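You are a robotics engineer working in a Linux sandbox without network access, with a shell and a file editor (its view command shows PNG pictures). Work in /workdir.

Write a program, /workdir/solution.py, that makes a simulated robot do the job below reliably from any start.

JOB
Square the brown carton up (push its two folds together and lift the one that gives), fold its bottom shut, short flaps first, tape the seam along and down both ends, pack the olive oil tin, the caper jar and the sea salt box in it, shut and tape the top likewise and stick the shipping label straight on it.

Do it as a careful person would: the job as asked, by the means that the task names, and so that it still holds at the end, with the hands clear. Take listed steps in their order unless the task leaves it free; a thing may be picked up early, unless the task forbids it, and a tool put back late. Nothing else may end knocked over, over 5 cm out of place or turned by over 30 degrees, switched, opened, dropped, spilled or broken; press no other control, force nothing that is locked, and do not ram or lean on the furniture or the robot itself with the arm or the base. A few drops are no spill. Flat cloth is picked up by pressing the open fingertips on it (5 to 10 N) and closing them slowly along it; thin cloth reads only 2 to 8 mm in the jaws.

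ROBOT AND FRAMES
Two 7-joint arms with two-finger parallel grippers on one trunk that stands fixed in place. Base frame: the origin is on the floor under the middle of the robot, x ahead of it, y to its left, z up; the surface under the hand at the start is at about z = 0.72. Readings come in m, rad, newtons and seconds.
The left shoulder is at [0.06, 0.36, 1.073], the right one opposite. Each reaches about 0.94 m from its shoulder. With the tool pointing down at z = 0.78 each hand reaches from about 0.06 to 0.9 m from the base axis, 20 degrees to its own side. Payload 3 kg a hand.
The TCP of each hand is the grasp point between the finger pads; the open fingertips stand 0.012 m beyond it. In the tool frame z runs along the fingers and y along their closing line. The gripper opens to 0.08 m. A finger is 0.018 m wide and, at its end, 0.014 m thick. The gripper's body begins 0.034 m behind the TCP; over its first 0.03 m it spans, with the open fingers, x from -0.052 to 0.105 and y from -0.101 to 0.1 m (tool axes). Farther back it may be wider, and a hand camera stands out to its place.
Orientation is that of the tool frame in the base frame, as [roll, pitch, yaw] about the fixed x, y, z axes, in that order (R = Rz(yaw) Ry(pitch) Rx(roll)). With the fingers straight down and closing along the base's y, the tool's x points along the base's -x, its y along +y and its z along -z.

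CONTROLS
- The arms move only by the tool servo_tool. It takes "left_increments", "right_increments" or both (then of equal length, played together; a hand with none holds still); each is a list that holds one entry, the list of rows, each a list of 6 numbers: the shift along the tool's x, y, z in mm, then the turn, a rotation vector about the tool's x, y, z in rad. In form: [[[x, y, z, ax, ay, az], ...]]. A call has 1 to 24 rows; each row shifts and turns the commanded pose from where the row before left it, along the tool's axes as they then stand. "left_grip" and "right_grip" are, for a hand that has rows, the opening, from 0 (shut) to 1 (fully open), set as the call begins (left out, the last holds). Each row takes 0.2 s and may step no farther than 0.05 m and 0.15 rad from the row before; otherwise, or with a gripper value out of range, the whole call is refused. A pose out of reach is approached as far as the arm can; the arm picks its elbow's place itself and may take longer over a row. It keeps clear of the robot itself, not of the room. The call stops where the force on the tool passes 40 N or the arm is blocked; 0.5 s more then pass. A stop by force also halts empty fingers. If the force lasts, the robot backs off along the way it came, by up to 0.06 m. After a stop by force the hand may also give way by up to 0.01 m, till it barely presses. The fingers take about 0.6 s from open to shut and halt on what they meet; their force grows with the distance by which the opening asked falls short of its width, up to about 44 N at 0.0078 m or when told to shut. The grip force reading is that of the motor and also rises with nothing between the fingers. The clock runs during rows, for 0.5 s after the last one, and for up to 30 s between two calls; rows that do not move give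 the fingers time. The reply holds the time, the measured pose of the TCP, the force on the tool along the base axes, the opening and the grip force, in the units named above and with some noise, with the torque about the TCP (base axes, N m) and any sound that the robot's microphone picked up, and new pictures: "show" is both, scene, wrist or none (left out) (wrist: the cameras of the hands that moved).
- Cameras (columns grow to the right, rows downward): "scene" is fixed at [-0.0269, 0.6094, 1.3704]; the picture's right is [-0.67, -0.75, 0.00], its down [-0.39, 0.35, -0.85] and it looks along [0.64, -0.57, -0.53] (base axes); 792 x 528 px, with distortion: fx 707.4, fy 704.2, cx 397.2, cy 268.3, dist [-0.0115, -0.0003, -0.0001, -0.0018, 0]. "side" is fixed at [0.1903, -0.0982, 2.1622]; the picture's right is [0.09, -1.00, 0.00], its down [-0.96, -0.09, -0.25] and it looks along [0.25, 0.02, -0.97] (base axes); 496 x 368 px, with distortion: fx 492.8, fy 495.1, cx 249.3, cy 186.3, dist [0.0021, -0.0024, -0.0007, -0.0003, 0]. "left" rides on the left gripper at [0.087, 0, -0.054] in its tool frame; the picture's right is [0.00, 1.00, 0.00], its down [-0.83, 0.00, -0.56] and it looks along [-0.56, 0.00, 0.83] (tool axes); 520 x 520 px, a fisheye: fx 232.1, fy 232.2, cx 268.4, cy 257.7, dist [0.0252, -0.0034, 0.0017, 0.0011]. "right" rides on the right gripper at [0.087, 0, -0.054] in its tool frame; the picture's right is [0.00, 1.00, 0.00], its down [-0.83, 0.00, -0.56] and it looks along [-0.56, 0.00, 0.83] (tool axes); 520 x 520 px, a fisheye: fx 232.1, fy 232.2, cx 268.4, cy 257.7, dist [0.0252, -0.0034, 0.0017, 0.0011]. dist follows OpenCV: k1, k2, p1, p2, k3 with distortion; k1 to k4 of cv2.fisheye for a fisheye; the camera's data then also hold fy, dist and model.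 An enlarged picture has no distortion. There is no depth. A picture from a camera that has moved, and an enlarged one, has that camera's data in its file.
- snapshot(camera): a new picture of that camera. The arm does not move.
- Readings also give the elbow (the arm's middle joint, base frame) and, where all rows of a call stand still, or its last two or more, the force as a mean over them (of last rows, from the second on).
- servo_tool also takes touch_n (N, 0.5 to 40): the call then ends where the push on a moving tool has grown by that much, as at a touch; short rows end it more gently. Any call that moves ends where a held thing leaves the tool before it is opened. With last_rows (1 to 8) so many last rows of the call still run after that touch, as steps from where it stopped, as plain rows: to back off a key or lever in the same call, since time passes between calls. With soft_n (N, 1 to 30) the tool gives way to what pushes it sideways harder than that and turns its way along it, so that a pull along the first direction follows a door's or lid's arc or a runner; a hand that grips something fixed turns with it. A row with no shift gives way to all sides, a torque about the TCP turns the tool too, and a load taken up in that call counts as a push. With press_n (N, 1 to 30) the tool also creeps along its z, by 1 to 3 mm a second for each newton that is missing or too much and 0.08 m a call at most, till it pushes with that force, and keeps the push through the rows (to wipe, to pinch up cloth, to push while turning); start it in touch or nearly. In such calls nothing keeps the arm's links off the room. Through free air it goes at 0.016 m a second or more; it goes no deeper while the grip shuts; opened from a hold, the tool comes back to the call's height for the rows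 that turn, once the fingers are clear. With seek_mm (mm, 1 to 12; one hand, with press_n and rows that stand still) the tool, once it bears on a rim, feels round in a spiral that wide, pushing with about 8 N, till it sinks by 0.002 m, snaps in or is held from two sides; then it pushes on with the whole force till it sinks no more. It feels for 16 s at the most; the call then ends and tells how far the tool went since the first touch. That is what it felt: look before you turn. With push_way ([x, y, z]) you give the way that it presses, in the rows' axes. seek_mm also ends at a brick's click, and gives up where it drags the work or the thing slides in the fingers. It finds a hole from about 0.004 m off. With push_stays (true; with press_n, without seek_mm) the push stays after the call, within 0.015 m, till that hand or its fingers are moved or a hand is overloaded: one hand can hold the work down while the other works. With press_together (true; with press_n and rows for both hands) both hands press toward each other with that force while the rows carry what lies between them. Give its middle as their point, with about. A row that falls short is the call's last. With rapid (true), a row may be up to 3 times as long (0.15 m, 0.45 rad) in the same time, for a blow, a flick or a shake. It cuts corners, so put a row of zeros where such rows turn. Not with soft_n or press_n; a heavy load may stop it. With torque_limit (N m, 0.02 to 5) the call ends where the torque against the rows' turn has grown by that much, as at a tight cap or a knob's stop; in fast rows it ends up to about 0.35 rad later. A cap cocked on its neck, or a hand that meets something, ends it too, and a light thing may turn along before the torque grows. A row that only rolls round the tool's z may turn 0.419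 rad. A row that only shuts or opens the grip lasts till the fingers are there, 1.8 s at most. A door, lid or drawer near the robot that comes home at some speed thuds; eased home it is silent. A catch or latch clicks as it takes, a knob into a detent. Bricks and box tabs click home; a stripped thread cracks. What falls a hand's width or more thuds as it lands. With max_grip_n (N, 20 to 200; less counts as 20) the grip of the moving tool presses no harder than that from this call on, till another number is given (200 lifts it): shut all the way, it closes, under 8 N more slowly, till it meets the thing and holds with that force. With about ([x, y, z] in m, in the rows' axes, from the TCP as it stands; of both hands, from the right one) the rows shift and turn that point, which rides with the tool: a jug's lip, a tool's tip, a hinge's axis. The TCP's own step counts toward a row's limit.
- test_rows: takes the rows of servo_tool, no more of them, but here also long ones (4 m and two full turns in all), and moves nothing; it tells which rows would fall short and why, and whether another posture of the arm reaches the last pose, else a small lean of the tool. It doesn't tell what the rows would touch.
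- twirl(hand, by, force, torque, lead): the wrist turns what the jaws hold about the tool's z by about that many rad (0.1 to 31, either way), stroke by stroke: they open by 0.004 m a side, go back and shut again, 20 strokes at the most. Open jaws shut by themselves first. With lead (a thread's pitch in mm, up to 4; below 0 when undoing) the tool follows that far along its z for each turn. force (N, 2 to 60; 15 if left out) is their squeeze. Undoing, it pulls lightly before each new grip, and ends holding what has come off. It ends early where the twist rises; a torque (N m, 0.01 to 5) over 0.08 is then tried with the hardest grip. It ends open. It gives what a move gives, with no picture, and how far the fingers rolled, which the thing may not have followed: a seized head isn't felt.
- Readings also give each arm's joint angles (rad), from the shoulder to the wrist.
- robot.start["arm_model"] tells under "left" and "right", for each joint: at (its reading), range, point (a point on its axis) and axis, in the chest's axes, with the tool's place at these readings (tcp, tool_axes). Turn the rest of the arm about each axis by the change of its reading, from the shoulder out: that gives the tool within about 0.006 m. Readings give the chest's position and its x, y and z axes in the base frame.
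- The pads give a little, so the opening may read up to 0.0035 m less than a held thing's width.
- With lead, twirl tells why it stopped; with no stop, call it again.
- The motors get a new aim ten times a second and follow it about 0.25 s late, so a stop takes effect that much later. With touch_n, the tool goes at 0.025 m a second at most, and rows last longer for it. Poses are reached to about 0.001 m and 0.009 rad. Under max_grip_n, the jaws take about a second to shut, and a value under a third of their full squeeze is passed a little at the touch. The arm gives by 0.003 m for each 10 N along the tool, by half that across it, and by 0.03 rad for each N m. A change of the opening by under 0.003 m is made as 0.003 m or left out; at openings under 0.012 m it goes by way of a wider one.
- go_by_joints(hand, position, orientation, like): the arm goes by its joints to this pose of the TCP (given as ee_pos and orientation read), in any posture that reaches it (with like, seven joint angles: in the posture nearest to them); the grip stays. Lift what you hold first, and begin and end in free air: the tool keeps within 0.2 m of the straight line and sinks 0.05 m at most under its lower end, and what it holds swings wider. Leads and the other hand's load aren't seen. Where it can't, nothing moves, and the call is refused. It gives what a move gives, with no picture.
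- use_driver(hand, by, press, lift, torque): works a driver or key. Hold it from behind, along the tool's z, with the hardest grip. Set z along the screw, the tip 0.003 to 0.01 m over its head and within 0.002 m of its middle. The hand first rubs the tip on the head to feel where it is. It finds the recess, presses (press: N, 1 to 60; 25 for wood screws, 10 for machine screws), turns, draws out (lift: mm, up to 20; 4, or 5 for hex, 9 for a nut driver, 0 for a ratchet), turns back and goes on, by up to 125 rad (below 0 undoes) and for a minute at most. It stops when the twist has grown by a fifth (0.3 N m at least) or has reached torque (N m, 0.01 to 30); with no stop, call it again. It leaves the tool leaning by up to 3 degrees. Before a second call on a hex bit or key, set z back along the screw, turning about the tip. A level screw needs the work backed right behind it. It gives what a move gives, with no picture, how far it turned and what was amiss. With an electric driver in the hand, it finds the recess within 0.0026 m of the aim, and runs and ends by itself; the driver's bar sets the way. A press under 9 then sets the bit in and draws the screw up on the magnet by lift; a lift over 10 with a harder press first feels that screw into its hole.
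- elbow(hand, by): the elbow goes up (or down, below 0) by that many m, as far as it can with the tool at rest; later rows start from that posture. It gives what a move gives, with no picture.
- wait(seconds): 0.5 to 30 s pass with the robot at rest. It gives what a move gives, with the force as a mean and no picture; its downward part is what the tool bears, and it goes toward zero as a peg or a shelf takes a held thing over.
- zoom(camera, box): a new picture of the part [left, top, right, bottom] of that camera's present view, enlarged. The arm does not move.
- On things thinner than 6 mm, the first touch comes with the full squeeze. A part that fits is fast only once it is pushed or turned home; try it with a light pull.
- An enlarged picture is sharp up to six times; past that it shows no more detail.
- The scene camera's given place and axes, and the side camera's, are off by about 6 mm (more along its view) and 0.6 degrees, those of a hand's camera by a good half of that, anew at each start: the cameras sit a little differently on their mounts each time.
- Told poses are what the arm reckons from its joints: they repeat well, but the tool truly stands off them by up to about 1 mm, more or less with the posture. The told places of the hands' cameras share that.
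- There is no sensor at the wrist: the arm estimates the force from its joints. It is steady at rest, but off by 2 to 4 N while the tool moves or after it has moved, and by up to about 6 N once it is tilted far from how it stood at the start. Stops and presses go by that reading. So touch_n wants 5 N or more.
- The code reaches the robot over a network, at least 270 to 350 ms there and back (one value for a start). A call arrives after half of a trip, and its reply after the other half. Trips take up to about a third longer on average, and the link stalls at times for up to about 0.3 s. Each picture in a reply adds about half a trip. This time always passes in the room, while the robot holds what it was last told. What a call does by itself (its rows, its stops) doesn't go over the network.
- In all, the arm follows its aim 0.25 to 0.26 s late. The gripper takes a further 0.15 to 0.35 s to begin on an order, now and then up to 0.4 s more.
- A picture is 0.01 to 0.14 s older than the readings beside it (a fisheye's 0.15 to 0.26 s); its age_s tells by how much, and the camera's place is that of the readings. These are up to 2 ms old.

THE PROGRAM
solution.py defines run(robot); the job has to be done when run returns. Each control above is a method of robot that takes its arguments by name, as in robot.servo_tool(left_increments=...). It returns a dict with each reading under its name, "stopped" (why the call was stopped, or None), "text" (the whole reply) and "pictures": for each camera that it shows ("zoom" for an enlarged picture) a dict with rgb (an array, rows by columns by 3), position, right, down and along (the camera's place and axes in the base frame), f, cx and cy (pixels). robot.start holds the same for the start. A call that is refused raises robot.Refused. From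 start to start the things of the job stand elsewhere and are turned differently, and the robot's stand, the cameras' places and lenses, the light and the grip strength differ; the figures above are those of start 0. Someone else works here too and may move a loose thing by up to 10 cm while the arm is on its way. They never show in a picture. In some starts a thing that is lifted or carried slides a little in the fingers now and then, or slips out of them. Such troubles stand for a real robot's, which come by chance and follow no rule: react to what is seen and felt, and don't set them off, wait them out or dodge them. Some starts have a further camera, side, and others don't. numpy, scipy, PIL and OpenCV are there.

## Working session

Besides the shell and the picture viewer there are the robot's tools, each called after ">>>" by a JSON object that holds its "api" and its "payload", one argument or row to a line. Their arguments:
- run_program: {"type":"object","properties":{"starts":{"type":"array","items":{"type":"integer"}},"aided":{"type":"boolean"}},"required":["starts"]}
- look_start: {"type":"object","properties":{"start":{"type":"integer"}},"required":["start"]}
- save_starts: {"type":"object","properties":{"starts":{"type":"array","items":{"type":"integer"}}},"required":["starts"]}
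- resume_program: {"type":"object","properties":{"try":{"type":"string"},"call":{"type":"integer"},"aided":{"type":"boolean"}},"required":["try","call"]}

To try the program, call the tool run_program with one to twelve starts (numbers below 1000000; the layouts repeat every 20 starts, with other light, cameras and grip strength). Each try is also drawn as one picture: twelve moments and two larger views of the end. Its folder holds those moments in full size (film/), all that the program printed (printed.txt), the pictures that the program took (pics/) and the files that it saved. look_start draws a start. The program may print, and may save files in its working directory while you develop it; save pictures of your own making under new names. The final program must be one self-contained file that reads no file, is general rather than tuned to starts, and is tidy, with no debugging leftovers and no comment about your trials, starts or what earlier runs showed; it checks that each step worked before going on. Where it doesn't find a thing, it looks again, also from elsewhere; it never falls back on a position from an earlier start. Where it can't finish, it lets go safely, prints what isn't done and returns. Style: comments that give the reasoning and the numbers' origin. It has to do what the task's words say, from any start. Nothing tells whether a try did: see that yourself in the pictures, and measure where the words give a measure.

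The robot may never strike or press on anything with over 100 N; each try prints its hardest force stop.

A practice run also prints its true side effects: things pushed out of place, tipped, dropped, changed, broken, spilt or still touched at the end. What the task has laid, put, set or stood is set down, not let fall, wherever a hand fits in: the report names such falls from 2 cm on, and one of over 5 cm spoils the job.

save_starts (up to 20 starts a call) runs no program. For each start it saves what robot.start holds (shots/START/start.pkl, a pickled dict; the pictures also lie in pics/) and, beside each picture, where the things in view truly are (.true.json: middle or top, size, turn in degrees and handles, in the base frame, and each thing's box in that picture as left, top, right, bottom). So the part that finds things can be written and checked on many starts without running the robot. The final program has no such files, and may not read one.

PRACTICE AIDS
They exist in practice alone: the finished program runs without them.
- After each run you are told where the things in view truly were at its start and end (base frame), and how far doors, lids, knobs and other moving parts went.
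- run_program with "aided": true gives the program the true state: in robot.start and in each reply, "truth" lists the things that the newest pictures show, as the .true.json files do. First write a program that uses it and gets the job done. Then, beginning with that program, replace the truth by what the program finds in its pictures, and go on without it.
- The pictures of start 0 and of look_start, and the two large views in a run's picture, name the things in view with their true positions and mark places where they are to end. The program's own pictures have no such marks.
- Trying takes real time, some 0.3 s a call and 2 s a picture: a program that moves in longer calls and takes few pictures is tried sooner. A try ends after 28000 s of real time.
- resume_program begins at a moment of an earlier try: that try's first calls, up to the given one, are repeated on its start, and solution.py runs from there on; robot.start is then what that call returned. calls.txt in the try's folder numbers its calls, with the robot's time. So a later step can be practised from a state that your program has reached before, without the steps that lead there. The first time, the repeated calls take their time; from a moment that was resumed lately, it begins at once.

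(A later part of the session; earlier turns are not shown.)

```bash
cd /workdir/dev; cat src/f_job.py
```

```text
# ---------------------------------------------------------------- the job

# The ways that the carton stands, in their order: its model, the height of its Place, how far the
# numbers of its shape (rise, or skew and bends) may be from what is expected, and the shapes that it rests in.
Posture = collections.namedtuple('Posture', 'model z spread shapes')
SHUT = (0, 90, 90, 90, 90)
POSTURES = {'lying': Posture(lying_carton, TABLE, (8,), ((2,), (22,), (40,), (59,))),
            'upended': Posture(standing_carton(RIM_UPENDED, 0), RIM_UPENDED, (6, 15, 10, 15, 10),
                               ((31, 0, 0, 0, 0), (0, 82, 0, 82, 0), (0, 88, 45, 88, 45), SHUT)),
            'on end': Posture(carton_on_end, TABLE + END, (4, 4, 4, 4), ((0, 0, 0, 0),)),
            'upright': Posture(standing_carton(RIM_UPRIGHT, 90), RIM_UPRIGHT, (2, 15, 10, 15, 10),
                               ((0, 0, 0, 0, 0), (0, 0, -77, 0, -77), (0, 55, 0, 55, 0), (0, 60, 25, 60, 25), SHUT))}
TRIES = 4


class Job:
    def __init__(self, robot):
        self.arms, self.clouds, self.eyes = Arms(robot), Clouds(), {}
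        self.room = self.posture = self.box = self.shape = self.last_views = None
        self.station = self.packing_place = self.wanted = None
        self.gun_home, self.gun_astray = None, False
        self.put_back = None                    # while something is held: how to be rid of it safely
        self.doubted = None                     # where the carton stood when it last seemed to have moved

    # ------------------------------------------------------------ troubles

    def do(self, name, step):
        """Do a step; after a trouble, let go, look where things are now and do it again from there."""
        postures = list(POSTURES)[list(POSTURES).index(self.posture):][:2] if self.posture else []
        self.doubted = None
        for attempt in range(TRIES):
            try:
                if attempt and postures:
                    self.find_carton(postures)
                return step()
            except Trouble as trouble:
                print(f'{name}: {trouble}')
                self.let_go()
        raise Trouble(f'{name} failed {TRIES} times')

    def let_go(self):
        arms = self.arms
        put_back, self.put_back = self.put_back, None
        try:
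            if put_back:
                put_back()
        except Trouble:
            self.set_down(*(hand for hand in HANDS if arms.reading[hand + '_finger_force'] > 10))
        for hand in HANDS:
            with contextlib.suppress(Trouble):
                if arms.aim[hand][0][2] < CLEAR - 0.1:
                    arms.move(**{hand: backed(arms.aim[hand], 0.05)}, step=0.01)
        # One arm may be in the other's way till it has risen itself.
        for way_out, hand in itertools.product((arms.rise, arms.escape), HANDS):
            with contextlib.suppress(Trouble):
                way_out(hand)

    def set_down(self, *hands):
        """Lower what these hands hold till it bears on something, and open them."""
        arms = self.arms
        with contextlib.suppress(Trouble):
            if hands:
                drop = TABLE + 0.02 - min(arms.aim[hand][0][2] for hand in hands)
                arms.move(**{hand: raised(arms.aim[hand], drop) for hand in hands}, step=0.005, touch_n=7)
        for hand in hands:
            arms.grip(hand, min(OPEN, arms.opening(hand) + 0.025), max_grip_n=200)

    # ------------------------------------------------------------ looking

    def view(self, hand):
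        picture = self.arms.call('snapshot', camera=hand)['pictures'][hand]
        if hand not in self.eyes:
            self.eyes[hand] = Eye(picture['rgb'])
        return View(picture, self.eyes[hand])

    def views_round(self, point, hands=HANDS):
        """Pictures of a point from the left and from the right; the hand that is over it makes way first."""
        self.arms.rise(*hands)
        for hand in sorted(hands, key=lambda hand: math.dist(self.arms.aim[hand][0][:2], point[:2])):
            self.arms.ease(hand, vantage(point, 35 + 90 * SIDE[hand]))
        return [self.view(hand) for hand in hands]

    def seek(self, what, find, hand, near, wide=False):
        """find(views) from over the place where a thing was, and failing that from higher up and other sides."""
        bearing = math.degrees(math.atan2(*(SHOULDER[hand] - near)[1::-1]))
        for turn, out, up in ((0, 0.06, 0.24), (0, 0.12, 0.4), (60, 0.1, 0.36), (-60, 0.1, 0.36)):
            pose = vantage(vec(*near[:2], TABLE), bearing + turn, out, up, lean=0)
            while not within_reach(hand, pose) and out < 0.4:
                out += 0.02
                pose = vantage(vec(*near[:2], TABLE), bearing + turn, out, up, lean=0)
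            with contextlib.suppress(Trouble):
                self.arms.ease(hand, pose, wide)
            view = self.view(hand)
            place = find([view])
            if place:
                return place, view
        raise Trouble(f'the {what} is nowhere to be seen')

    def expect(self, posture, place, shape):
        self.posture, self.box, self.shape = posture, place.level(POSTURES[posture].z), vec(*shape)

    def carton_blocks(self):
        return POSTURES[self.posture].model(vec(*self.box.numbers, *self.shape))

    def carton_solid(self):
        corners = self.box.local(dots(self.carton_blocks(), 1))
        low, high = corners.min(0), corners.max(0)
        return prism(self.box.shifted(*(low + high)[:2] / 2), *(high - low)[:2] / 2, self.box.origin[2] + high[2])

    def locate(self, posture, guess, views):
        # Shut flaps show no edges of their own, and those of the tape would mislead them.
        spread = np.where(guess[3:] > 89, 0.01, posture.spread)
        return fit(posture.model, guess, (0.02, 0.02, 5, *spread), views, 'card', reaches=(16, 12, 8, 5, 3, 2, 2))

    def see_carton(self, hands=HANDS, views=None):
        """Measure the carton, which has to be about as expected; returns the views."""
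        corners = dots(self.carton_blocks(), 1)
        views = views or self.views_round(vec(*corners.mean(0)[:2], np.clip(corners[:, 2].max(), TABLE + 0.05, RIM_UPENDED)), hands)
        numbers, agree = self.locate(POSTURES[self.posture], vec(*self.box.numbers, *self.shape), views)
        if agree < 0.43:
            raise Trouble('the carton is not as expected')
        self.expect(self.posture, Place(*numbers[:3]), numbers[3:])
        self.last_views = views
        return views

    def find_carton(self, postures):
        """Search for the carton in these postures: round where it was, then round the middle of the table."""
        room = self.room
        for near in (self.box, Place(room.front + 0.2, (room.left + room.right) / 2, self.box.yaw)):
            views = self.views_round(vec(*near.origin[:2], RIM_UPENDED))
            found = [(*self.locate(POSTURES[name], guess, views), name) for name in postures for shape in POSTURES[name].shapes
                     for guess in (vec(*near.numbers, *shape), *likeliest(POSTURES[name].model, shape, near, views))]
            numbers, agree, name = max(found, key=lambda result: result[1])
            if agree > 0.45:
                self.expect(name, Place(*numbers[:3]), numbers[3:])
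                self.see_carton()
                return
        raise Trouble('the carton is nowhere to be seen')

    def check_carton(self, *hands):
        """Look from where these hands are: someone may have moved the carton while they were on their way.

        So near, a picture shows little of it. A doubt is therefore raised only once for a place, which is then measured anew.
        """
        views, expected = [self.view(hand) for hand in hands], vec(*self.box.numbers, *self.shape)
        numbers, agree = fit(POSTURES[self.posture].model, expected, (0.01, 0.01, 3, *np.ones_like(self.shape)),
                             views, 'card', reaches=(12, 6, 3, 2))
        shifted = agree > 0.45 and Place(*numbers[:3]).apart(self.box) > 0.008
        if shifted or agree < 0.33 or bare_share(self.carton_blocks(), views) > 0.3:
            if not self.doubted or self.doubted.apart(self.box) > 0.004:
                self.doubted = self.box
                raise Trouble('the carton seems to have been moved')

    def hover(self, grip, **poses):
        self.arms.go(grip=grip, rest=1, **poses)
        self.check_carton(*poses)

    def survey(self):
        arms = self.arms
        arms.go(left=(vec(0.55, 0.1, 1.2), down(0)), right=(vec(0.55, -0.4, 1.2), down(0)), grip=OPEN, rest=1)
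        wide = [self.view(hand) for hand in HANDS]
        self.room = room = Room(*find_table(wide))
        middle = vec(room.front + 0.2, (room.left + room.right) / 2, TABLE)
        flat = (find_flat_carton(wide[:1], room.on_table) or find_flat_carton(wide[1:], room.on_table)
                or self.seek('carton', lambda views: find_flat_carton(views, room.on_table), RIGHT, middle)[0])
        # Seen with the hands turned in several ways, the carton tells how the cameras sit on them.
        near = self.views_round(flat.at(0, -HALF_W, 0.05))
        for eye in self.eyes.values():
            eye.mount[:] = 0
        numbers, agree = fit(lying_carton, vec(*flat.numbers, 2), (0.02, 0.02, 5, 0.1), wide + near, 'card', calibrate=True)
        if agree < 0.6:
            raise Trouble('the pictures of the carton do not agree')
        self.expect('lying', Place(*numbers[:3]), numbers[3:])

        def found(what, find, hand, aside):
            place = find(wide[hand == RIGHT:][:1]) or find(wide + near)
            if not place:
                arms.park(LEFT if hand == RIGHT else RIGHT)
                place = self.seek(what, find, hand, middle + vec(0.08, aside, 0))[0]
            return place
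        self.gun_home = room.gun = found('tape gun', lambda views: find_gun(views, room.on_table), RIGHT, -0.28)
        room.label = found('label', lambda views: find_label(views, room.on_table), LEFT, 0.15)
        for name in GOODS:
            room.goods[name] = found(name, lambda views: find_good(name, views, room.on_table), LEFT, 0.28)
        room.goods[TIN] = spout_ahead(room.goods[TIN], wide + near)
        room.leaflet = find_leaflet(wide[1], room) or find_leaflet(wide[0], room)
        bottom, top = plan_bottom(room, self.clouds), plan_top(room, self.clouds)
        if bottom.choice is None or top.choice is None:
            raise Trouble('there is no room to tape the carton')
        self.station, self.packing_place = bottom.choice, top.choice
        plans = bottom, top, plan_short_flaps(room, self.clouds, self.station), plan_clamping(room, self.clouds, self.station)
        self.wanted = np.vstack([plan.points for plan in plans if plan.choice])

    # ------------------------------------------------------------ the goods

    def cleared(self, planner, *arguments):
        """The planner's choice, with the goods that are in its way set aside."""
        self.room.stuck = set()
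        while True:
            plan = planner(self.room, *arguments)
            if plan.choice is None:
                raise Trouble(f'there is no room ({planner.__name__})')
            stuck = next((name for name in plan.blocking if not self.set_aside(name, plan.points)), None)
            if not stuck:
                return plan.choice
            self.room.stuck.add(stuck)

    def see_good(self, name):
        goods = self.room.goods
        self.arms.park(RIGHT)
        place, view = self.seek(name, lambda views: find_good(name, views, self.room.on_table), LEFT, goods[name].origin)
        goods[name] = Place(*place.origin[:2], wrap(place.yaw, goods[name].yaw, 180))
        if name == TIN:
            goods[name] = spout_ahead(goods[name], [view])
        return view

    def take(self, name, view, grip, packing, goal):
        """Grip the good that was just found in this view, and lift it off the table; goal is where the hand will take it."""
        arms, goods = self.arms, self.room.goods
        pose = good_grip(name, goods[name], *grip, packing)
        arms.ready(raised(pose, 0.2), pose, raised(pose, 0.2), raised(goal, 0.18), goal)
        arms.go(left=raised(pose, 0.2), grip=0.074)
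        # Someone may move it while the hand is on its way, so the last look is from 12 mm over it.
        for height in (0.09, PACKING[name].depth + 0.012):
            arms.move(left=raised(pose, height), step=0.02, rest=2)
            place = refit(good_model(name, GOODS[name]), goods[name], GOOD_TINTS[name], view, self.view(LEFT))
            if not place:
                raise Trouble(f'the {name} has been moved')
            goods[name], pose = place, good_grip(name, place, *grip, packing)
        if arms.move(left=pose, step=CREEP, touch_n=7)['stopped']:
            raise Trouble(f'a finger met something at the {name}')
        self.put_back = lambda: self.put_on_table(name, good_grip(name, place, *grip[:2], 0, packing), CARRY)
        arms.grip(LEFT, 0, max_grip_n=PACKING[name].force)
        arms.move(left=raised(pose, 0.03), step=0.01)
        self.check_held(name)

    def check_held(self, name):
        if abs(self.arms.opening(LEFT) - GOODS[name][1]) > 0.006:
            self.put_back = None
            self.arms.grip(LEFT, 0.074, max_grip_n=200)
            raise Trouble(f'the {name} is not between the fingers')

    def put(self, name, way, height, early):
        """Carry a good over at that height and set it down along way.

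        If it has slid in the fingers it touches before the way's end, but by no more than early.
        """
        arms = self.arms
        arms.move(left=raised(arms.aim[LEFT], height - arms.aim[LEFT][0][2]), step=0.03)
        self.check_held(name)
        arms.go(left=raised(way[0], height - way[0][0][2]), step=0.03, turn=0.1)
        self.check_held(name)
        arms.move(left=way[0], step=0.015, touch_n=12)
        arms.move(left=way[1:], step=CREEP, turn=0.03, touch_n=10)
        self.check_held(name)
        if arms.pose(LEFT)[0][2] > way[-1][0][2] + early:
            arms.move(left=way[0], step=0.01)
            raise Trouble(f'the {name} met something on its way down')
        self.put_back = None
        arms.grip(LEFT, GOODS[name][1] + 0.007, max_grip_n=200)
        arms.move(left=way[0], step=0.01)
        arms.rise(LEFT)

    def put_on_table(self, name, pose, height, early=math.inf):
        self.put(name, [raised(pose, 0.05), raised(pose, 0.001)], height, early)

    def set_aside(self, name, needed):
        """Move a good off the needed points; False if it can't be taken or has nowhere to go."""
        room = self.room
        view = self.see_good(name)
        grip = plan_pick(room, name, self.carton_solid(), False).choice
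        spot = grip and plan_parking(room, name, grip, self.carton_solid(), needed, self.wanted, self.packing_place).choice
        if spot:
            goal = good_grip(name, spot, *grip[:2], 0, False)
            self.take(name, view, grip, False, goal)
            self.put_on_table(name, goal, TABLE + 0.2, 0.016)
< truncated lines 278-589 >
...abel

    def gun_handy(self, gun):
        """Whether the gun lies so that it can be taken while the left hand holds the flaps: about as well as at its home."""
        home = self.gun_home
        room, room_at_home = (fetching_room(self.clouds, place, self.box) for place in (gun, home))
        reach, reach_at_home = (stretch(RIGHT, holding((place.origin, place.axes), GUN_GRASP)) for place in (gun, home))
        return (gun.apart(home) < 0.11 and abs(wrap(gun.yaw - home.yaw)) < 20
                and room > min(0.01, room_at_home - 0.008) and reach > min(0.24, reach_at_home - 0.008))

    def fetch_gun(self):
        """Bring back a gun that has slipped and lies anywhere, even upside down.

        Lifted by its handle's end in a light grip, it swings down between the fingers and can be laid on either side.
        """
        arms, room = self.arms, self.room
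        arms.park(LEFT)
        gun, view = self.seek('tape gun', lambda views: find_gun(views, room.on_table) or find_overturned_gun(views, room.on_table),
                              RIGHT, self.gun_home.at(0.12, 0))
        overturned = gun.origin[2] < GUN_Z
        if overturned or not self.gun_handy(gun) or gun.apart(self.gun_home) > 0.04:
            grip, laying = gun_tail(gun, 180 * overturned), gun_laying(self.gun_home)
            solids = {**room.solids(), 'carton': self.carton_solid()}
            gaps = room.gaps(hand_dots([raised(grip, up) for up in (0, 0.05, 0.1)], 0.04), solids)
            if min(gaps[name] for name in gaps if name not in ('roll', 'handle', 'nose')) < 0:
                raise Trouble('the hand does not fit at the tape gun')
            arms.rise(RIGHT)
            arms.go(right=raised(grip, 0.3), grip=0.04)
            arms.move(right=raised(grip, 0.09), rest=2)
            gun = refit(overturned_gun if overturned else gun_model, gun, 'red', view, self.view(RIGHT)) or gun
            grip = gun_tail(gun, 180 * overturned)
            arms.move(right=raised(grip, 0.04), step=0.02)
            arms.move(right=grip, step=CREEP, touch_n=8)
            self.put_back = lambda: self.set_down(RIGHT)
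            arms.grip(RIGHT, 0, max_grip_n=20)
            # Its nose hangs 0.09 m over the table, or higher where the carton is in the way.
            ends = np.array([grip[0], laying[0][0]])
            height = CLEAR + 0.17 * (gap(np.linspace(*ends, 20) * (1, 1, 0) + Z * TABLE, solids['carton']) < 0.08)
            arms.move(right=raised(grip, 0.3), step=0.012)
            arms.go(right=[(vec(*pose[0][:2], height), down(yaw_of(RIGHT, pose[1]))) for pose in (grip, laying[0])], step=0.02, turn=0.1)
            arms.move(right=[raised(laying[0], 0.04), *laying], step=0.012, turn=0.1, rest=1)
            self.put_back = None
            arms.grip(RIGHT, 0.04, max_grip_n=200)
            gun, _ = self.seek('tape gun', lambda views: find_gun(views, room.on_table), RIGHT, self.gun_home.at(0.08, 0))
        room.gun, self.gun_astray = gun, False

    def take_gun(self):
        """The left hand holds the flaps meanwhile, so this step looks after its own second tries."""
        arms, room = self.arms, self.room
        self.gun_astray, home = True, None
        for _ in range(TRIES):
            gun, view = self.seek('tape gun', lambda views: find_gun(views, room.on_table), RIGHT, room.gun.at(0.08, 0), True)
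            if not self.gun_handy(gun):
                raise Trouble('the tape gun lies awkwardly')
            room.gun = gun
            arms.go(right=self.over_gun(0.2), grip=0.04)
            # Someone may move it while the hand is on its way, so the last look is from 15 mm over its roll.
            for height in (0.11, 0.055):
                arms.move(right=self.over_gun(height), step=0.02, rest=2)
                place = refit(gun_model, room.gun, 'red', view, self.view(RIGHT))
                if not place:
                    break
                room.gun = place
            if not place or arms.move(right=self.over_gun(0.008), step=CREEP, touch_n=8)['stopped']:
                continue
            arms.move(right=self.over_gun(0), step=CREEP)
            # It goes back to where it was first taken from, wherever a slip has left it meanwhile.
            self.gun_home = home = home or room.gun
            self.put_back = self.put_gun
            try:
                arms.grip(RIGHT, 0)
                arms.move(right=self.over_gun(0.04, True), step=0.008)
                self.check_gun()
                arms.move(right=[self.over_gun(height, True) for height in (0.1, 0.2, 0.3)], step=0.025)
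                self.check_gun()
                room.gun = home
                return
            except Trouble as trouble:
                print(f'taking the tape gun: {trouble}')
                self.put_gun()
                self.gun_astray = True
        raise Trouble('the tape gun does not stay between the fingers')

    def over_gun(self, height, full=False):
        """The hand over the gun's grip. Where that folds the elbow too far, a full hand is farther out and an empty one leans less."""
        gun = self.room.gun
        grip = holding((gun.origin, gun.axes), GUN_GRASP)
        pose = raised(grip, height)
        while stretch(RIGHT, pose) < min(0.26, stretch(RIGHT, grip)):
            pose = moved(pose, gun.x * 0.003) if full else (pose[0], rot(gun.y, 1) @ pose[1])
        return pose

    def check_gun(self):
        """Its handle is 22 mm thick; a gun that is twisted in the jaws forces them apart."""
        if not 0.018 < self.arms.opening(RIGHT) < 0.0255 or not gun_seated(self.view(RIGHT), self.arms.pose(RIGHT)):
            raise Trouble('the tape gun has slipped')

    def put_gun(self):
        arms = self.arms
        if arms.opening(RIGHT) > 0.018:
            if arms.aim[RIGHT][0][2] > GUN_Z + 0.12:
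                arms.rise(RIGHT)
                arms.go(right=self.over_gun(0.36, True), step=0.03, turn=0.1)
                arms.move(right=[self.over_gun(height, True) for height in (0.2, 0.12)], step=0.03)
            arms.move(right=self.over_gun(0.06, True), step=SLOW)
            arms.move(right=self.over_gun(0.001, True), step=0.005, touch_n=10)
            self.gun_astray = arms.opening(RIGHT) < 0.018
        self.put_back = None
        arms.grip(RIGHT, 0.04)
        if arms.aim[RIGHT][0][2] < GUN_Z + 0.06:
            arms.move(right=[self.over_gun(height) for height in (0.06, 0.11, 0.2)], step=0.03)
        arms.rise(RIGHT)

    def roll_tape(self):
        """One strip: up the far end, along the seam and down the near end.

        The tape sticks under about 4 N. A push on an end wall twists the long gun and forces
        the jaws apart, by 5 degrees in the weakest grip, so such a grip aims deeper.
        """
        arms, box, r = self.arms, self.box, ROLLER_R
        give = np.interp(arms.reading['right_finger_force'], [21, 36], [0.007, 0])

        def gun(x, z, lean):
            return holding(gun_at(box, x, z, lean), GUN_GRASP)
        arms.go(right=[moved(gun(0.06, 0.11, -10), -box.y * 0.1), gun(END + 0.01, 0.07, -12), gun(END + r + 0.012, 0.02, -18)],
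                step=0.03, turn=0.1)
        self.check_gun()
        arms.move(right=gun(END + r + 0.012, -0.04, -25), step=0.02)
        arms.move(right=gun(END + r - 0.009, -0.04, -25), step=0.003, rest=2)
        arms.heard = ''
        # The roller clears the step at the ends of the flaps: pushed ahead of the hand, it would jam there.
        arms.move(right=[gun(END + r - 0.009 - give, -0.004, -25), gun(END + r - 0.006 - give, 0.006, -24),
                         gun(END + 0.004 - give / 3, r + 0.005, -20), gun(END - 0.012, r + 0.005, -12),
                         gun(END - 0.018, r - 0.004, -10), gun(0.05, r - 0.004, -5)], step=0.005, rest=2)
        if 'rip' not in arms.heard:
            raise Trouble('the tape did not come off the roll')
        # The first 55 mm of tape hold the flaps, so the left hand can make way.
        arms.move(left=hold_long(box, 0.04), step=0.01)
        arms.go(left=making_way(box))
        arms.move(left=hold_side(box, -0.008), step=0.003, rest=2)
        arms.move(right=[gun(-0.04, r - 0.004, 15), gun(0.01 - END, r - 0.004, 30)], step=0.008)
        # On the near end the gun leans far over, which keeps its blade off the tape and halves the twist.
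        wall = -END - r
        arms.move(right=[gun(wall + r / 2, r - 0.005, 40), gun(wall - 0.004, 0.002, 54), gun(wall - 0.005, -0.006, 72),
                         gun(wall + 0.004 + give / 3, -0.008, 72), gun(wall + 0.004 + give * 0.7, -0.05, 72)],
                  step=0.0035, turn=0.08, rest=2)
        # Leaning back brings the blade onto the tape; failing that, it tears as the gun leaves.
        arms.heard = ''
        for lean in (48, 43, 39, 36):
            arms.move(right=gun(wall + 0.0055 + give * 1.3, -0.05, lean), step=0.006, turn=0.05, rest=2)
            if 'snap' in arms.heard:
                break
        arms.move(right=gun(-END - 0.03, -0.05, lean), step=CREEP)
        arms.move(right=[gun(-END - 0.04, 0.05, 30), moved(gun(-END, 0.08, 0), -box.y * 0.2)], step=0.03, turn=0.1)
        arms.move(left=hold_side(box, 0.05), step=0.02)

    def tape_fault(self):
        """What is wrong with the tape on the shut flaps, if anything."""
        arms = self.arms
        for hand in HANDS:
            arms.ease(hand, vantage(self.box.at(SIDE[hand] * 0.09, 0), self.box.yaw + 135 - 90 * SIDE[hand], 0.11, 0.16, 20))
        views = self.see_carton(views=[self.view(hand) for hand in HANDS])
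        seam, *legs = tape_cover(self.box, views)
        if seam < 0.85 or min(legs) < 0.03:
            return f'the tape covers {seam:.0%} of the seam and runs {min(legs) * 1000:.0f} mm down one end'
        return None

    def shut_and_tape(self):
        arms = self.arms
        # On a second try the tape may be on already, and only the gun astray.
        shut = min(self.shape[2], self.shape[4]) > 80
        if shut and not self.tape_fault():
            try:
                self.fetch_gun()
            except Trouble as trouble:
                print(f'The tape gun is not back in its place: {trouble}')
                self.let_go()
            return
        if self.gun_astray:
            self.fetch_gun()
        self.return_to(self.station if self.posture == 'upended' else self.packing_place)
        box = self.box
        holds = hold_long(box, 0.1), hold_long(box, 0), *making_way(box)
        if not shut:
            arms.ready(*(hold_short(box, z, 0.01, 18) for z in (0.12, 0)), *(hold_short(box, z) for z in (0, 0.12)),
                       *(long_press(box, 1, bend) for bend in (0, 38, 92, 38)), *holds)
            self.fold_long()
        else:
            arms.park(RIGHT)
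            arms.ready(*holds)
            arms.go(left=holds[0], grip=OPEN)
            arms.move(left=hold_long(box, 0.02), step=0.02)
            arms.move(left=hold_long(box, -0.008), step=CREEP, rest=2)
        self.take_gun()
        self.roll_tape()
        arms.park(LEFT)
        self.put_gun()
        fault = self.tape_fault()
        if fault or self.gun_astray:
            raise Trouble(fault or 'the tape gun was lost on its way back')

    def label_on_top(self):
        views, z = self.see_carton(), RIM_UPRIGHT + BOARD
        guess = label_spot(self.box).shifted(-LABEL_L / 2, 0).numbers
        found = best_fit([(label_model(z), guess)], views, 'white', (0.02, 0.02, 5), 0.5)
        return Place(*found[0]) if found else find_label(views, lambda x, y: Place(x, y, 0).apart(self.box) < END, z)

    def take_label(self):
        arms, room = self.arms, self.room
        for _ in range(2):
            goal = self.cleared(plan_labelling, self.clouds, self.box)
            if goal is self.box:
                break
            self.nudge(goal)
        arms.park(RIGHT)
        room.label, _ = self.seek('label', lambda views: find_label(views, room.on_table), LEFT, room.label.origin)
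        fetch, pull = label_way(room.label)
        arms.ready(raised(fetch[0], 0.15), *fetch, *pull, *sum(laying_way(self.box), []))
        arms.go(left=[raised(fetch[0], 0.15), fetch[0]], grip=0.04)
        arms.move(left=fetch[1], step=0.01)
        arms.move(left=fetch[2:], step=0.005, rest=1)
        arms.grip(LEFT, 0)
        arms.move(left=pull, step=0.005)

    def lay_label(self):
        arms = self.arms
        down_way, off_way = laying_way(self.box)
        arms.go(left=down_way[0], step=0.02, turn=0.07, rest=3)
        arms.move(left=down_way[1:], step=CREEP, turn=0.04, rest=2)
        arms.grip(LEFT, 0.012)
        arms.move(left=off_way[0], step=0.003, rest=2)
        arms.move(left=off_way[1:], step=0.01)

    def stick_label(self):
        arms = self.arms
        # On a second try the label may be between the fingers or on the carton already.
        if arms.opening(LEFT) > 0.003 and not self.label_on_top():
            self.take_label()
        if arms.opening(LEFT) < 0.003:
            arms.park(RIGHT)
            self.lay_label()
        arms.ready(*label_presses(self.box))
        for pressing in label_presses(self.box):
            arms.go(left=raised(pressing, 0.04), grip=0.03, step=0.03)
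            arms.move(left=raised(pressing, 0.02), step=0.01)
            arms.move(left=pressing, step=CREEP, rest=2)
            arms.move(left=raised(pressing, 0.04), step=0.01)
        label = self.label_on_top()
        if not label:
            raise Trouble('the label is not on the carton')
        askew = abs(wrap(label.yaw - self.box.yaw, period=180))
        if askew > 4:
            print(f'The label sits {askew:.0f} degrees askew; it cannot be peeled off again.')

    def steps(self):
        return [('finding the things', self.survey),
                ('squaring the carton', self.square),
                ('turning its bottom up', self.upend),
                ('folding the short bottom flaps', self.fold_bottom_short),
                ('moving it to where it is taped', self.shift_to_station),
                ('shutting and taping the bottom', self.shut_and_tape),
                ('laying it on its end', self.lay_on_end),
                ('standing it on its bottom', self.stand_up),
                ('opening the top', self.splay),
                *((f'packing the {name}', lambda name=name: self.pack(name)) for name in GOODS),
                ('raising the long top flaps', self.unsplay),
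                ('folding the short top flaps', self.fold_top_short),
                ('shutting and taping the top', self.shut_and_tape),
                ('sticking the label on', self.stick_label)]


def run(robot):
    job = Job(robot)
    steps = job.steps()
    for k, (name, step) in enumerate(steps):
        try:
            job.do(name, step)
        except Trouble as trouble:
            print(f'{trouble}. Not done: ' + ', '.join(name for name, _ in steps[k:]))
            return
    print('The carton is packed, taped and labelled.')
```

```bash
cd /workdir/dev; sed -n 278,590p src/f_job.py
```

```text
            room.goods[name] = spot
        return bool(spot)

    def pack(self, name):
        room = self.room
        # On a second try it may be in the carton already.
        if not lies_in(name, self.box, self.last_views):
            view = self.see_good(name)
            plan = plan_pick(room, name, open_carton(self.box), True)
            if plan.choice is None or plan.blocking:
                if plan.choice is None:
                    self.set_aside(name, dots(self.carton_blocks()))
                self.cleared(plan_pick, name, open_carton(self.box), True)
                view = self.see_good(name)
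                plan = plan_pick(room, name, open_carton(self.box), True)
            if plan.choice is None or plan.blocking:
                raise Trouble(f'the hand does not fit at the {name}')
            box = self.box
            way = [top_grip(box.shifted(x, 0), TABLE + z, lean) for x, z, lean in PACKING[name].way]
            self.take(name, view, plan.choice, True, way[-1])
            self.put(name, way, CARRY, 0.014)
            # A wall may hide it, but it was held down to the floor, so it is in there unless the carton was elsewhere.
            views = self.see_carton()
            if self.box.apart(box) > 0.02 and not lies_in(name, self.box, views):
                raise Trouble(f'the {name} is not in the carton')
        del room.goods[name]

    # ------------------------------------------------------------ squaring and turning

    def slide_flat(self):
        """Slide the flat carton, under both hands, to where they fit at its folds."""
        arms = self.arms
        for _ in range(5):
            goal = self.cleared(plan_squaring, self.clouds, self.box)
            flat = self.box
            if goal.apart(flat) < 0.001 and abs(goal.yaw - flat.yaw) < 1:
                return
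            stance = self.cleared(plan_sliding, flat, goal)

            def hands(s, at):
                return sliding(at[0], s, stance, at[1])
            self.hover(OPEN, left=hands(1, (flat, 0.1)), right=hands(-1, (flat, 0.1)))
            arms.both(hands, [(flat, 0.02)], step=0.02, rest=1)
            self.check_carton(*HANDS)
            arms.both(hands, [(flat, 0)], step=CREEP, rest=1)
            arms.both(hands, [(place, 0) for place in between(flat, goal, 5)[1:]], step=0.01, turn=0.05, rest=1)
            arms.both(hands, [(goal, 0.02)], step=0.01)
            self.box = goal
            self.see_carton()
        raise Trouble('the flat carton does not slide')

    def square(self):
        arms = self.arms
        if self.shape[0] < 6:
            self.slide_flat()
        start = self.shape[0]
        if start >= 45:
            return
        flat = self.box.shifted(0, drift(start))

        def hands(s, at):
            return squaring(flat, *at)[s < 0]
        self.hover(0.05, left=raised(hands(1, (start, 0.021)), 0.1), right=raised(hands(-1, (start, 0.021)), 0.1))
        arms.both(lambda s, z: raised(hands(s, (start, 0.021)), z), [0.02], step=0.02, rest=1)
        self.check_carton(*HANDS)
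        arms.both(hands, [(start, 0.021)], step=0.005)
        arms.both(hands, [(start, 0)], step=0.002, rest=2)
        # The creases spring back by half, so the walls go to 121 degrees to rest at about 60.
        rises = [rise for rise in (*range(3, 10), *range(10, 71, 2), *range(73, 122, 3)) if rise > start]
        arms.both(hands, [(rise, 0) for rise in (*rises, *range(118, 69, -3), 67, 64, 62, 60)])
        arms.move(left=moved(arms.aim[LEFT], flat.y * 0.02 + Z * 0.01),
                  right=moved(arms.aim[RIGHT], -flat.y * 0.03 - Z * 0.005), step=CREEP)
        arms.move(left=moved(arms.aim[LEFT], flat.y * 0.02 + Z * 0.15), right=moved(arms.aim[RIGHT], -flat.y * 0.03 + Z * 0.08))
        self.expect('lying', flat.shifted(0, -SQUARE_DRIFT), [59])
        self.see_carton()
        if self.shape[0] < 45:
            raise Trouble('the carton did not rise')

    def pinch_flap(self):
        self.put_back = lambda: self.set_down(LEFT)
        self.arms.grip(LEFT, 0)
        self.check_flap()

    def check_flap(self):
        if not 0.0015 < self.arms.opening(LEFT) < 0.008:
            self.put_back = None
            self.arms.grip(LEFT, 0.03)
            raise Trouble('the flap is not between the fingers')

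    def tip_over(self, middle, point, end):
        """Pinch the level flap at point and swing the carton under the hand, from middle to end."""
        arms = self.arms
        arms.park(RIGHT)
        arms.ease(LEFT, (vec(max(point[0] - 0.03, 0.38), max(point[1] + 0.1, -0.1), CLEAR), down(-90)))
        way = quarter_turn(middle, end)
        for back, swing in itertools.product((0.045, 0.037), SWINGS):
            pinch = level_pinch(middle, point, swing)
            before = moved(pinch, -middle.x * back)
            approach = [(before[0] + middle.axes @ vec(-0.02, 0.1, 0.15), rot(middle.y, 40) @ pinch[1]), before]
            poses = carried(pinch, middle.origin, way)
            arms.ready(*approach, pinch, *poses)
            if arms.can(LEFT, [*approach, pinch, *poses]):
                break
        else:
            raise Trouble('the arm cannot turn the carton from where it is')
        self.hover(0.04, left=approach)
        arms.move(left=pinch, step=SLOW)
        self.pinch_flap()
        for part in (poses[:2], poses[2:]):
            arms.move(left=part, step=0.018, turn=0.1)
            self.check_flap()
        arms.move(left=raised(arms.aim[LEFT], -0.011), step=0.003, rest=1)
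        self.put_back = None
        arms.grip(LEFT, 0.03)
        arms.move(left=raised(arms.aim[LEFT], 0.05), step=0.02)

    def upend(self):
        if self.posture != 'lying':
            return
        self.square()
        goal = self.cleared(plan_short_flaps, self.clouds, self.station)
        flat, rise = self.box, math.radians(self.shape[0])
        lean = vec(0, -math.cos(rise), math.sin(rise)) * HALF_W
        middle = flat.shifted(0, lean[1]).level(TABLE + BOARD + lean[2])
        point = flat.at(*(2 * lean + vec(0.021 - HEIGHT / 2 - FLAP, 0.017, 1.5 * BOARD)))
        self.tip_over(middle, point, goal.shifted(0, 0, -90).level(RIM_UPENDED - HEIGHT / 2))
        self.expect('upended', goal, [90 - self.shape[0], 0, 0, 0, 0])
        self.see_carton()

    def nudge(self, goal):
        """Turn the carton on the spot and push it across its seam, between the fingers of both hands."""
        arms, box = self.arms, self.box
        turned = Place(*box.origin[:2], goal.yaw, box.origin[2])
        goal = turned.shifted(0, turned.local(goal.origin)[1])
        arms.ready(raised(nudging(box, 1, 0.04), 0.12), *(nudging(place, 1, 0) for place in (box, turned, goal)))
        self.hover(OPEN, left=raised(nudging(box, 1, 0.04), 0.12), right=raised(nudging(box, -1, 0.04), 0.12))
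        arms.both(lambda s, gap: nudging(box, s, gap), [0.02], step=0.02)
        arms.both(lambda s, gap: nudging(box, s, gap), [0.001], step=CREEP)
        arms.both(lambda s, place: nudging(place, s, 0), between(box, turned, 12) + [goal], step=0.01, rest=1)
        arms.both(lambda s, gap: nudging(goal, s, gap), [0.02], step=0.01)
        self.box = goal
        self.see_carton()

    def return_to(self, goal):
        """The gun can be worked only within 20 mm and 8 degrees of the planned place."""
        if self.box.apart(goal) > 0.02 or abs(self.box.yaw - goal.yaw) > 8:
            if abs(goal.local(self.box.origin)[0]) > 0.012:
                self.nudge(self.cleared(plan_return, self.clouds, self.box, goal))
            self.nudge(goal)

    def lay_on_end(self):
        arms = self.arms
        if self.posture != 'upended':
            return
        self.nudge(self.cleared(plan_clamping, self.clouds, self.box))
        goal = self.cleared(plan_on_end, self.clouds, self.box)
        box = self.box
        middle = box.level(RIM_UPENDED - HEIGHT / 2)
        way = quarter_turn(middle, goal.level(TABLE + END))
        clamp = clamping(box, 1, 0)
        arms.ready(raised(clamping(box, 1, 0.04), 0.12), clamp, *carried(clamp, middle.origin, way))
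        arms.go(left=raised(clamping(box, 1, 0.04), 0.12), right=raised(clamping(box, -1, 0.04), 0.12), grip=0.05)
        arms.both(lambda s, gap: clamping(box, s, gap), [0.02], step=0.025)
        # 5 mm into each wall make 8 N, which hold the empty carton.
        arms.both(lambda s, gap: clamping(box, s, gap), [-0.005], step=0.003, rest=2)
        self.put_back = lambda: self.set_down(*HANDS)
        arms.move(**{hand: carried(arms.aim[hand], middle.origin, way) for hand in HANDS}, step=0.014, turn=0.09)
        arms.move(**{hand: raised(arms.aim[hand], -0.012) for hand in HANDS}, step=0.003, rest=1)
        self.put_back = None
        arms.move(**{hand: [moved(arms.aim[hand], goal.y * SIDE[hand] * 0.025),
                            moved(arms.aim[hand], goal.y * SIDE[hand] * 0.06 + Z * 0.15)] for hand in HANDS}, step=0.025)
        self.expect('on end', goal, [0, 0, 0, 0])
        self.see_carton()

    def stand_up(self):
        if self.posture != 'on end':
            return
        self.packing_place = goal = self.cleared(plan_top, self.clouds)
        for name, place in list(self.room.goods.items()):
            if crowding(self.room, name, place, goal) > 8:
                self.set_aside(name, sweep(self.clouds.top, goal)())
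        point = self.box.at(0.016 - HEIGHT / 2 + SHORT_DROP - FLAP, 0, HALF_L + BOARD / 2)
        self.tip_over(self.box, point, goal.shifted(0, 0, 3).level(TABLE + BOARD + HEIGHT / 2))
        self.expect('upright', goal, [0, 0, 0, 0, 0])
        self.see_carton()

    # ------------------------------------------------------------ flaps

    def fold_bottom_short(self):
        arms, box = self.arms, self.box

        def hands(s, at):
            return short_push(box, s, *at)
        arms.ready(raised(hands(1, (0, 0.04)), 0.12), *(hands(1, (bend, 0)) for bend in (0, 90, 150, 50)))
        self.hover(OPEN, left=raised(hands(1, (0, 0.04)), 0.12), right=raised(hands(-1, (0, 0.04)), 0.12))
        arms.both(hands, [(0, 0.03)], step=0.03)
        arms.both(hands, [(0, 0)], step=0.005)
        # A crease keeps 55 % of its bend, so they go to 150 degrees to rest nearly level.
        arms.both(hands, [(bend, 0) for bend in (*range(3, 31, 3), *range(35, 151, 5))], rest=2)
        arms.both(hands, [(bend, 0.002) for bend in range(145, 49, -8)])
        self.expect('upended', box, [0, 82, 0, 82, 0])
        self.see_carton()
        if min(self.shape[1], self.shape[3]) < 45 or abs(self.shape[0]) > 10:
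            raise Trouble('the short flaps did not fold')

    def shift_to_station(self):
        arms = self.arms
        self.station = goal = self.cleared(plan_bottom, self.clouds).level(RIM_UPENDED)
        pinch = upright_pinch(self.box, 1)
        arms.park(RIGHT)
        self.hover(0.04, left=raised(pinch, 0.1))
        arms.move(left=pinch, step=SLOW)
        self.pinch_flap()
        arms.move(left=raised(upright_pinch(goal, 1), 0.001), step=0.015, turn=0.08, rest=1)
        self.put_back = None
        arms.grip(LEFT, 0.04)
        self.box = goal
        self.see_carton()
        if self.box.apart(goal) > 0.015 or abs(self.box.yaw - goal.yaw) > 5:
            raise Trouble('the carton did not come along')

    def splay(self):
        """Bend the long flaps outward, out of the way of the hand that packs."""
        arms, box = self.arms, self.box

        def hands(s, at):
            return splaying(box, s, *at)
        self.hover(0.06, left=raised(hands(1, (0, 0)), 0.1), right=raised(hands(-1, (0, 0)), 0.1))
        arms.both(lambda s, z: raised(hands(s, (0, 0.018)), z), [0.04], step=0.02)
        arms.both(hands, [(0, 0.018), *((bend, 0) for bend in (*range(0, -31, -3), *range(-35, -141, -5)))], step=0.005, rest=2)
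        arms.both(hands, [(bend, 0.003) for bend in range(-140, -59, 8)], step=0.02)
        self.expect('upright', box, [0, 0, -77, 0, -77])
        self.see_carton()
        if max(self.shape[2], self.shape[4]) > -60:
            raise Trouble('the long flaps did not stay out')

    def unsplay(self):
        arms, box = self.arms, self.box
        start = min(self.shape[2], self.shape[4])

        def hands(s, at):
            return unsplaying(box, s, *at)
        arms.ready(raised(hands(1, (start, 0.015)), 0.15), *(hands(1, (bend, 0)) for bend in (start, 24, -24)))
        self.hover(0.06, left=raised(hands(1, (start, 0.015)), 0.15), right=raised(hands(-1, (start, 0.015)), 0.15))
        arms.both(lambda s, z: raised(hands(s, (start, 0.015)), z), [0.04])
        arms.both(hands, [(start, 0.015)], step=0.008)
        # They spring back by 25 degrees.
        arms.both(hands, [(bend, 0) for bend in (*np.arange(start, 23, 4), 24)], step=0.005, rest=2)
        arms.both(hands, [(bend, 0) for bend in range(24, -25, -8)])
        self.expect('upright', box, [0, 0, -2, 0, -2])
        self.see_carton()
        if min(self.shape[2], self.shape[4]) < -25:
            raise Trouble('the long flaps did not come up')

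    def fold_top_short(self):
        arms, box = self.arms, self.box
        # The near flap can go deep, over the jar; the far one meets the salt box soon after 100 degrees.
        for hand, other, s, deepest in ((LEFT, RIGHT, -1, 112), (RIGHT, LEFT, 1, 101)):
            arms.park(other)
            arms.go(**{hand: short_press(box, s, 0, 0.08)}, grip=0)
            arms.move(**{hand: short_press(box, s, 0, 0.015)}, step=0.02)
            arms.move(**{hand: short_press(box, s, 0)}, step=0.003)
            arms.move(**{hand: [short_press(box, s, bend) for bend in (*range(2, 41, 2), *range(43, deepest + 1, 3))]}, rest=2)
            arms.move(**{hand: [*(short_press(box, s, bend, 0.003) for bend in range(deepest, 45, -8)), short_press(box, s, 45, 0.1)]})
        self.expect('upright', box, [0, 52, -2, 58, -2])
        self.see_carton()
        if min(self.shape[1], self.shape[3]) < 35:
            raise Trouble('the short flaps did not fold')

    def fold_long(self):
        """Shut the long flaps over the short ones; ends with the left hand holding both down."""
        arms, box = self.arms, self.box
        bends = (0, *range(2, 39, 2))
        arms.go(right=moved(long_press(box, -1, 0, 0.1), -box.y * 0.14), grip=0.06)
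        # The long flaps jam on short ones that are not level, so the left hand holds those down at first.
        held = bool(max(self.shape[2], self.shape[4]) < 25)
        self.hover(OPEN, left=hold_short(box, 0.12, 0.01, 18))
        if held:
            arms.move(left=hold_short(box, 0.055, 0.01, 18), step=0.02)
            arms.move(left=[hold_short(box, 0.006, 0.008, 18), hold_short(box, 0.004, -0.005, 18), hold_short(box, 0, -0.005, 5),
                            hold_short(box, -0.006)], step=0.005, turn=0.05)
        arms.move(right=[moved(long_press(box, -1, 0, 0.02), -box.y * 0.05), long_press(box, -1, 0, 0.015)])
        arms.move(right=[long_press(box, -1, bend) for bend in bends], step=0.003)
        arms.move(left=[hold_short(box, 0.07)] * held + [moved(hold_short(box, 0.12), box.y * 0.04)], step=0.02)
        arms.move(left=long_press(box, 1, 0, 0.012), grip=0.06)
        arms.move(left=[long_press(box, 1, bend) for bend in bends], step=0.003)
        arms.both(lambda s, bend: long_press(box, s, bend), range(41, 93, 3), rest=2)
        hold = hold_long(box, -0.008)

        def letting_go(s):
            return [*(long_press(box, s, bend, 0.004) for bend in range(85, 34, -8)), moved(long_press(box, s, 35, 0.03), box.y * s * 0.03)]
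        if self.posture == 'upended':
            # The empty carton stays put only if the hold comes down evenly on both flaps.
            arms.move(left=letting_go(1), right=letting_go(-1))
            arms.go(left=hold_long(box, 0.14), right=moved(arms.aim[RIGHT], Z * 0.1 - box.y * 0.1), grip=OPEN)
            arms.move(left=hold_long(box, 0.06), step=0.02)
            arms.move(left=hold, step=0.005, rest=2)
        else:
            # The top's short flaps would push the long ones open again, so the right hand keeps its flap down meanwhile.
            arms.move(right=moved(long_press(box, -1, 92), box.axes @ vec(0.045, -0.012, 0)), step=0.008)
            arms.move(left=letting_go(1))
            arms.go(left=backed(hold, 0.12), grip=OPEN)
            arms.move(left=backed(hold, 0.03), step=0.01)
            arms.move(left=hold, step=CREEP, rest=2)
            arms.move(right=[backed(arms.aim[RIGHT], 0.05), raised(backed(arms.aim[RIGHT], 0.08), 0.12)], step=0.02)
        # Shut flaps push back with 10 to 20 N; one that is stuck on the other's edge stands 20 mm higher.
        if arms.force(LEFT)[2] > 25:
            raise Trouble('the long flaps jam')
        self.expect(self.posture, box, SHUT)
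        self.see_carton([RIGHT])

    # ------------------------------------------------------------ tape and label
```

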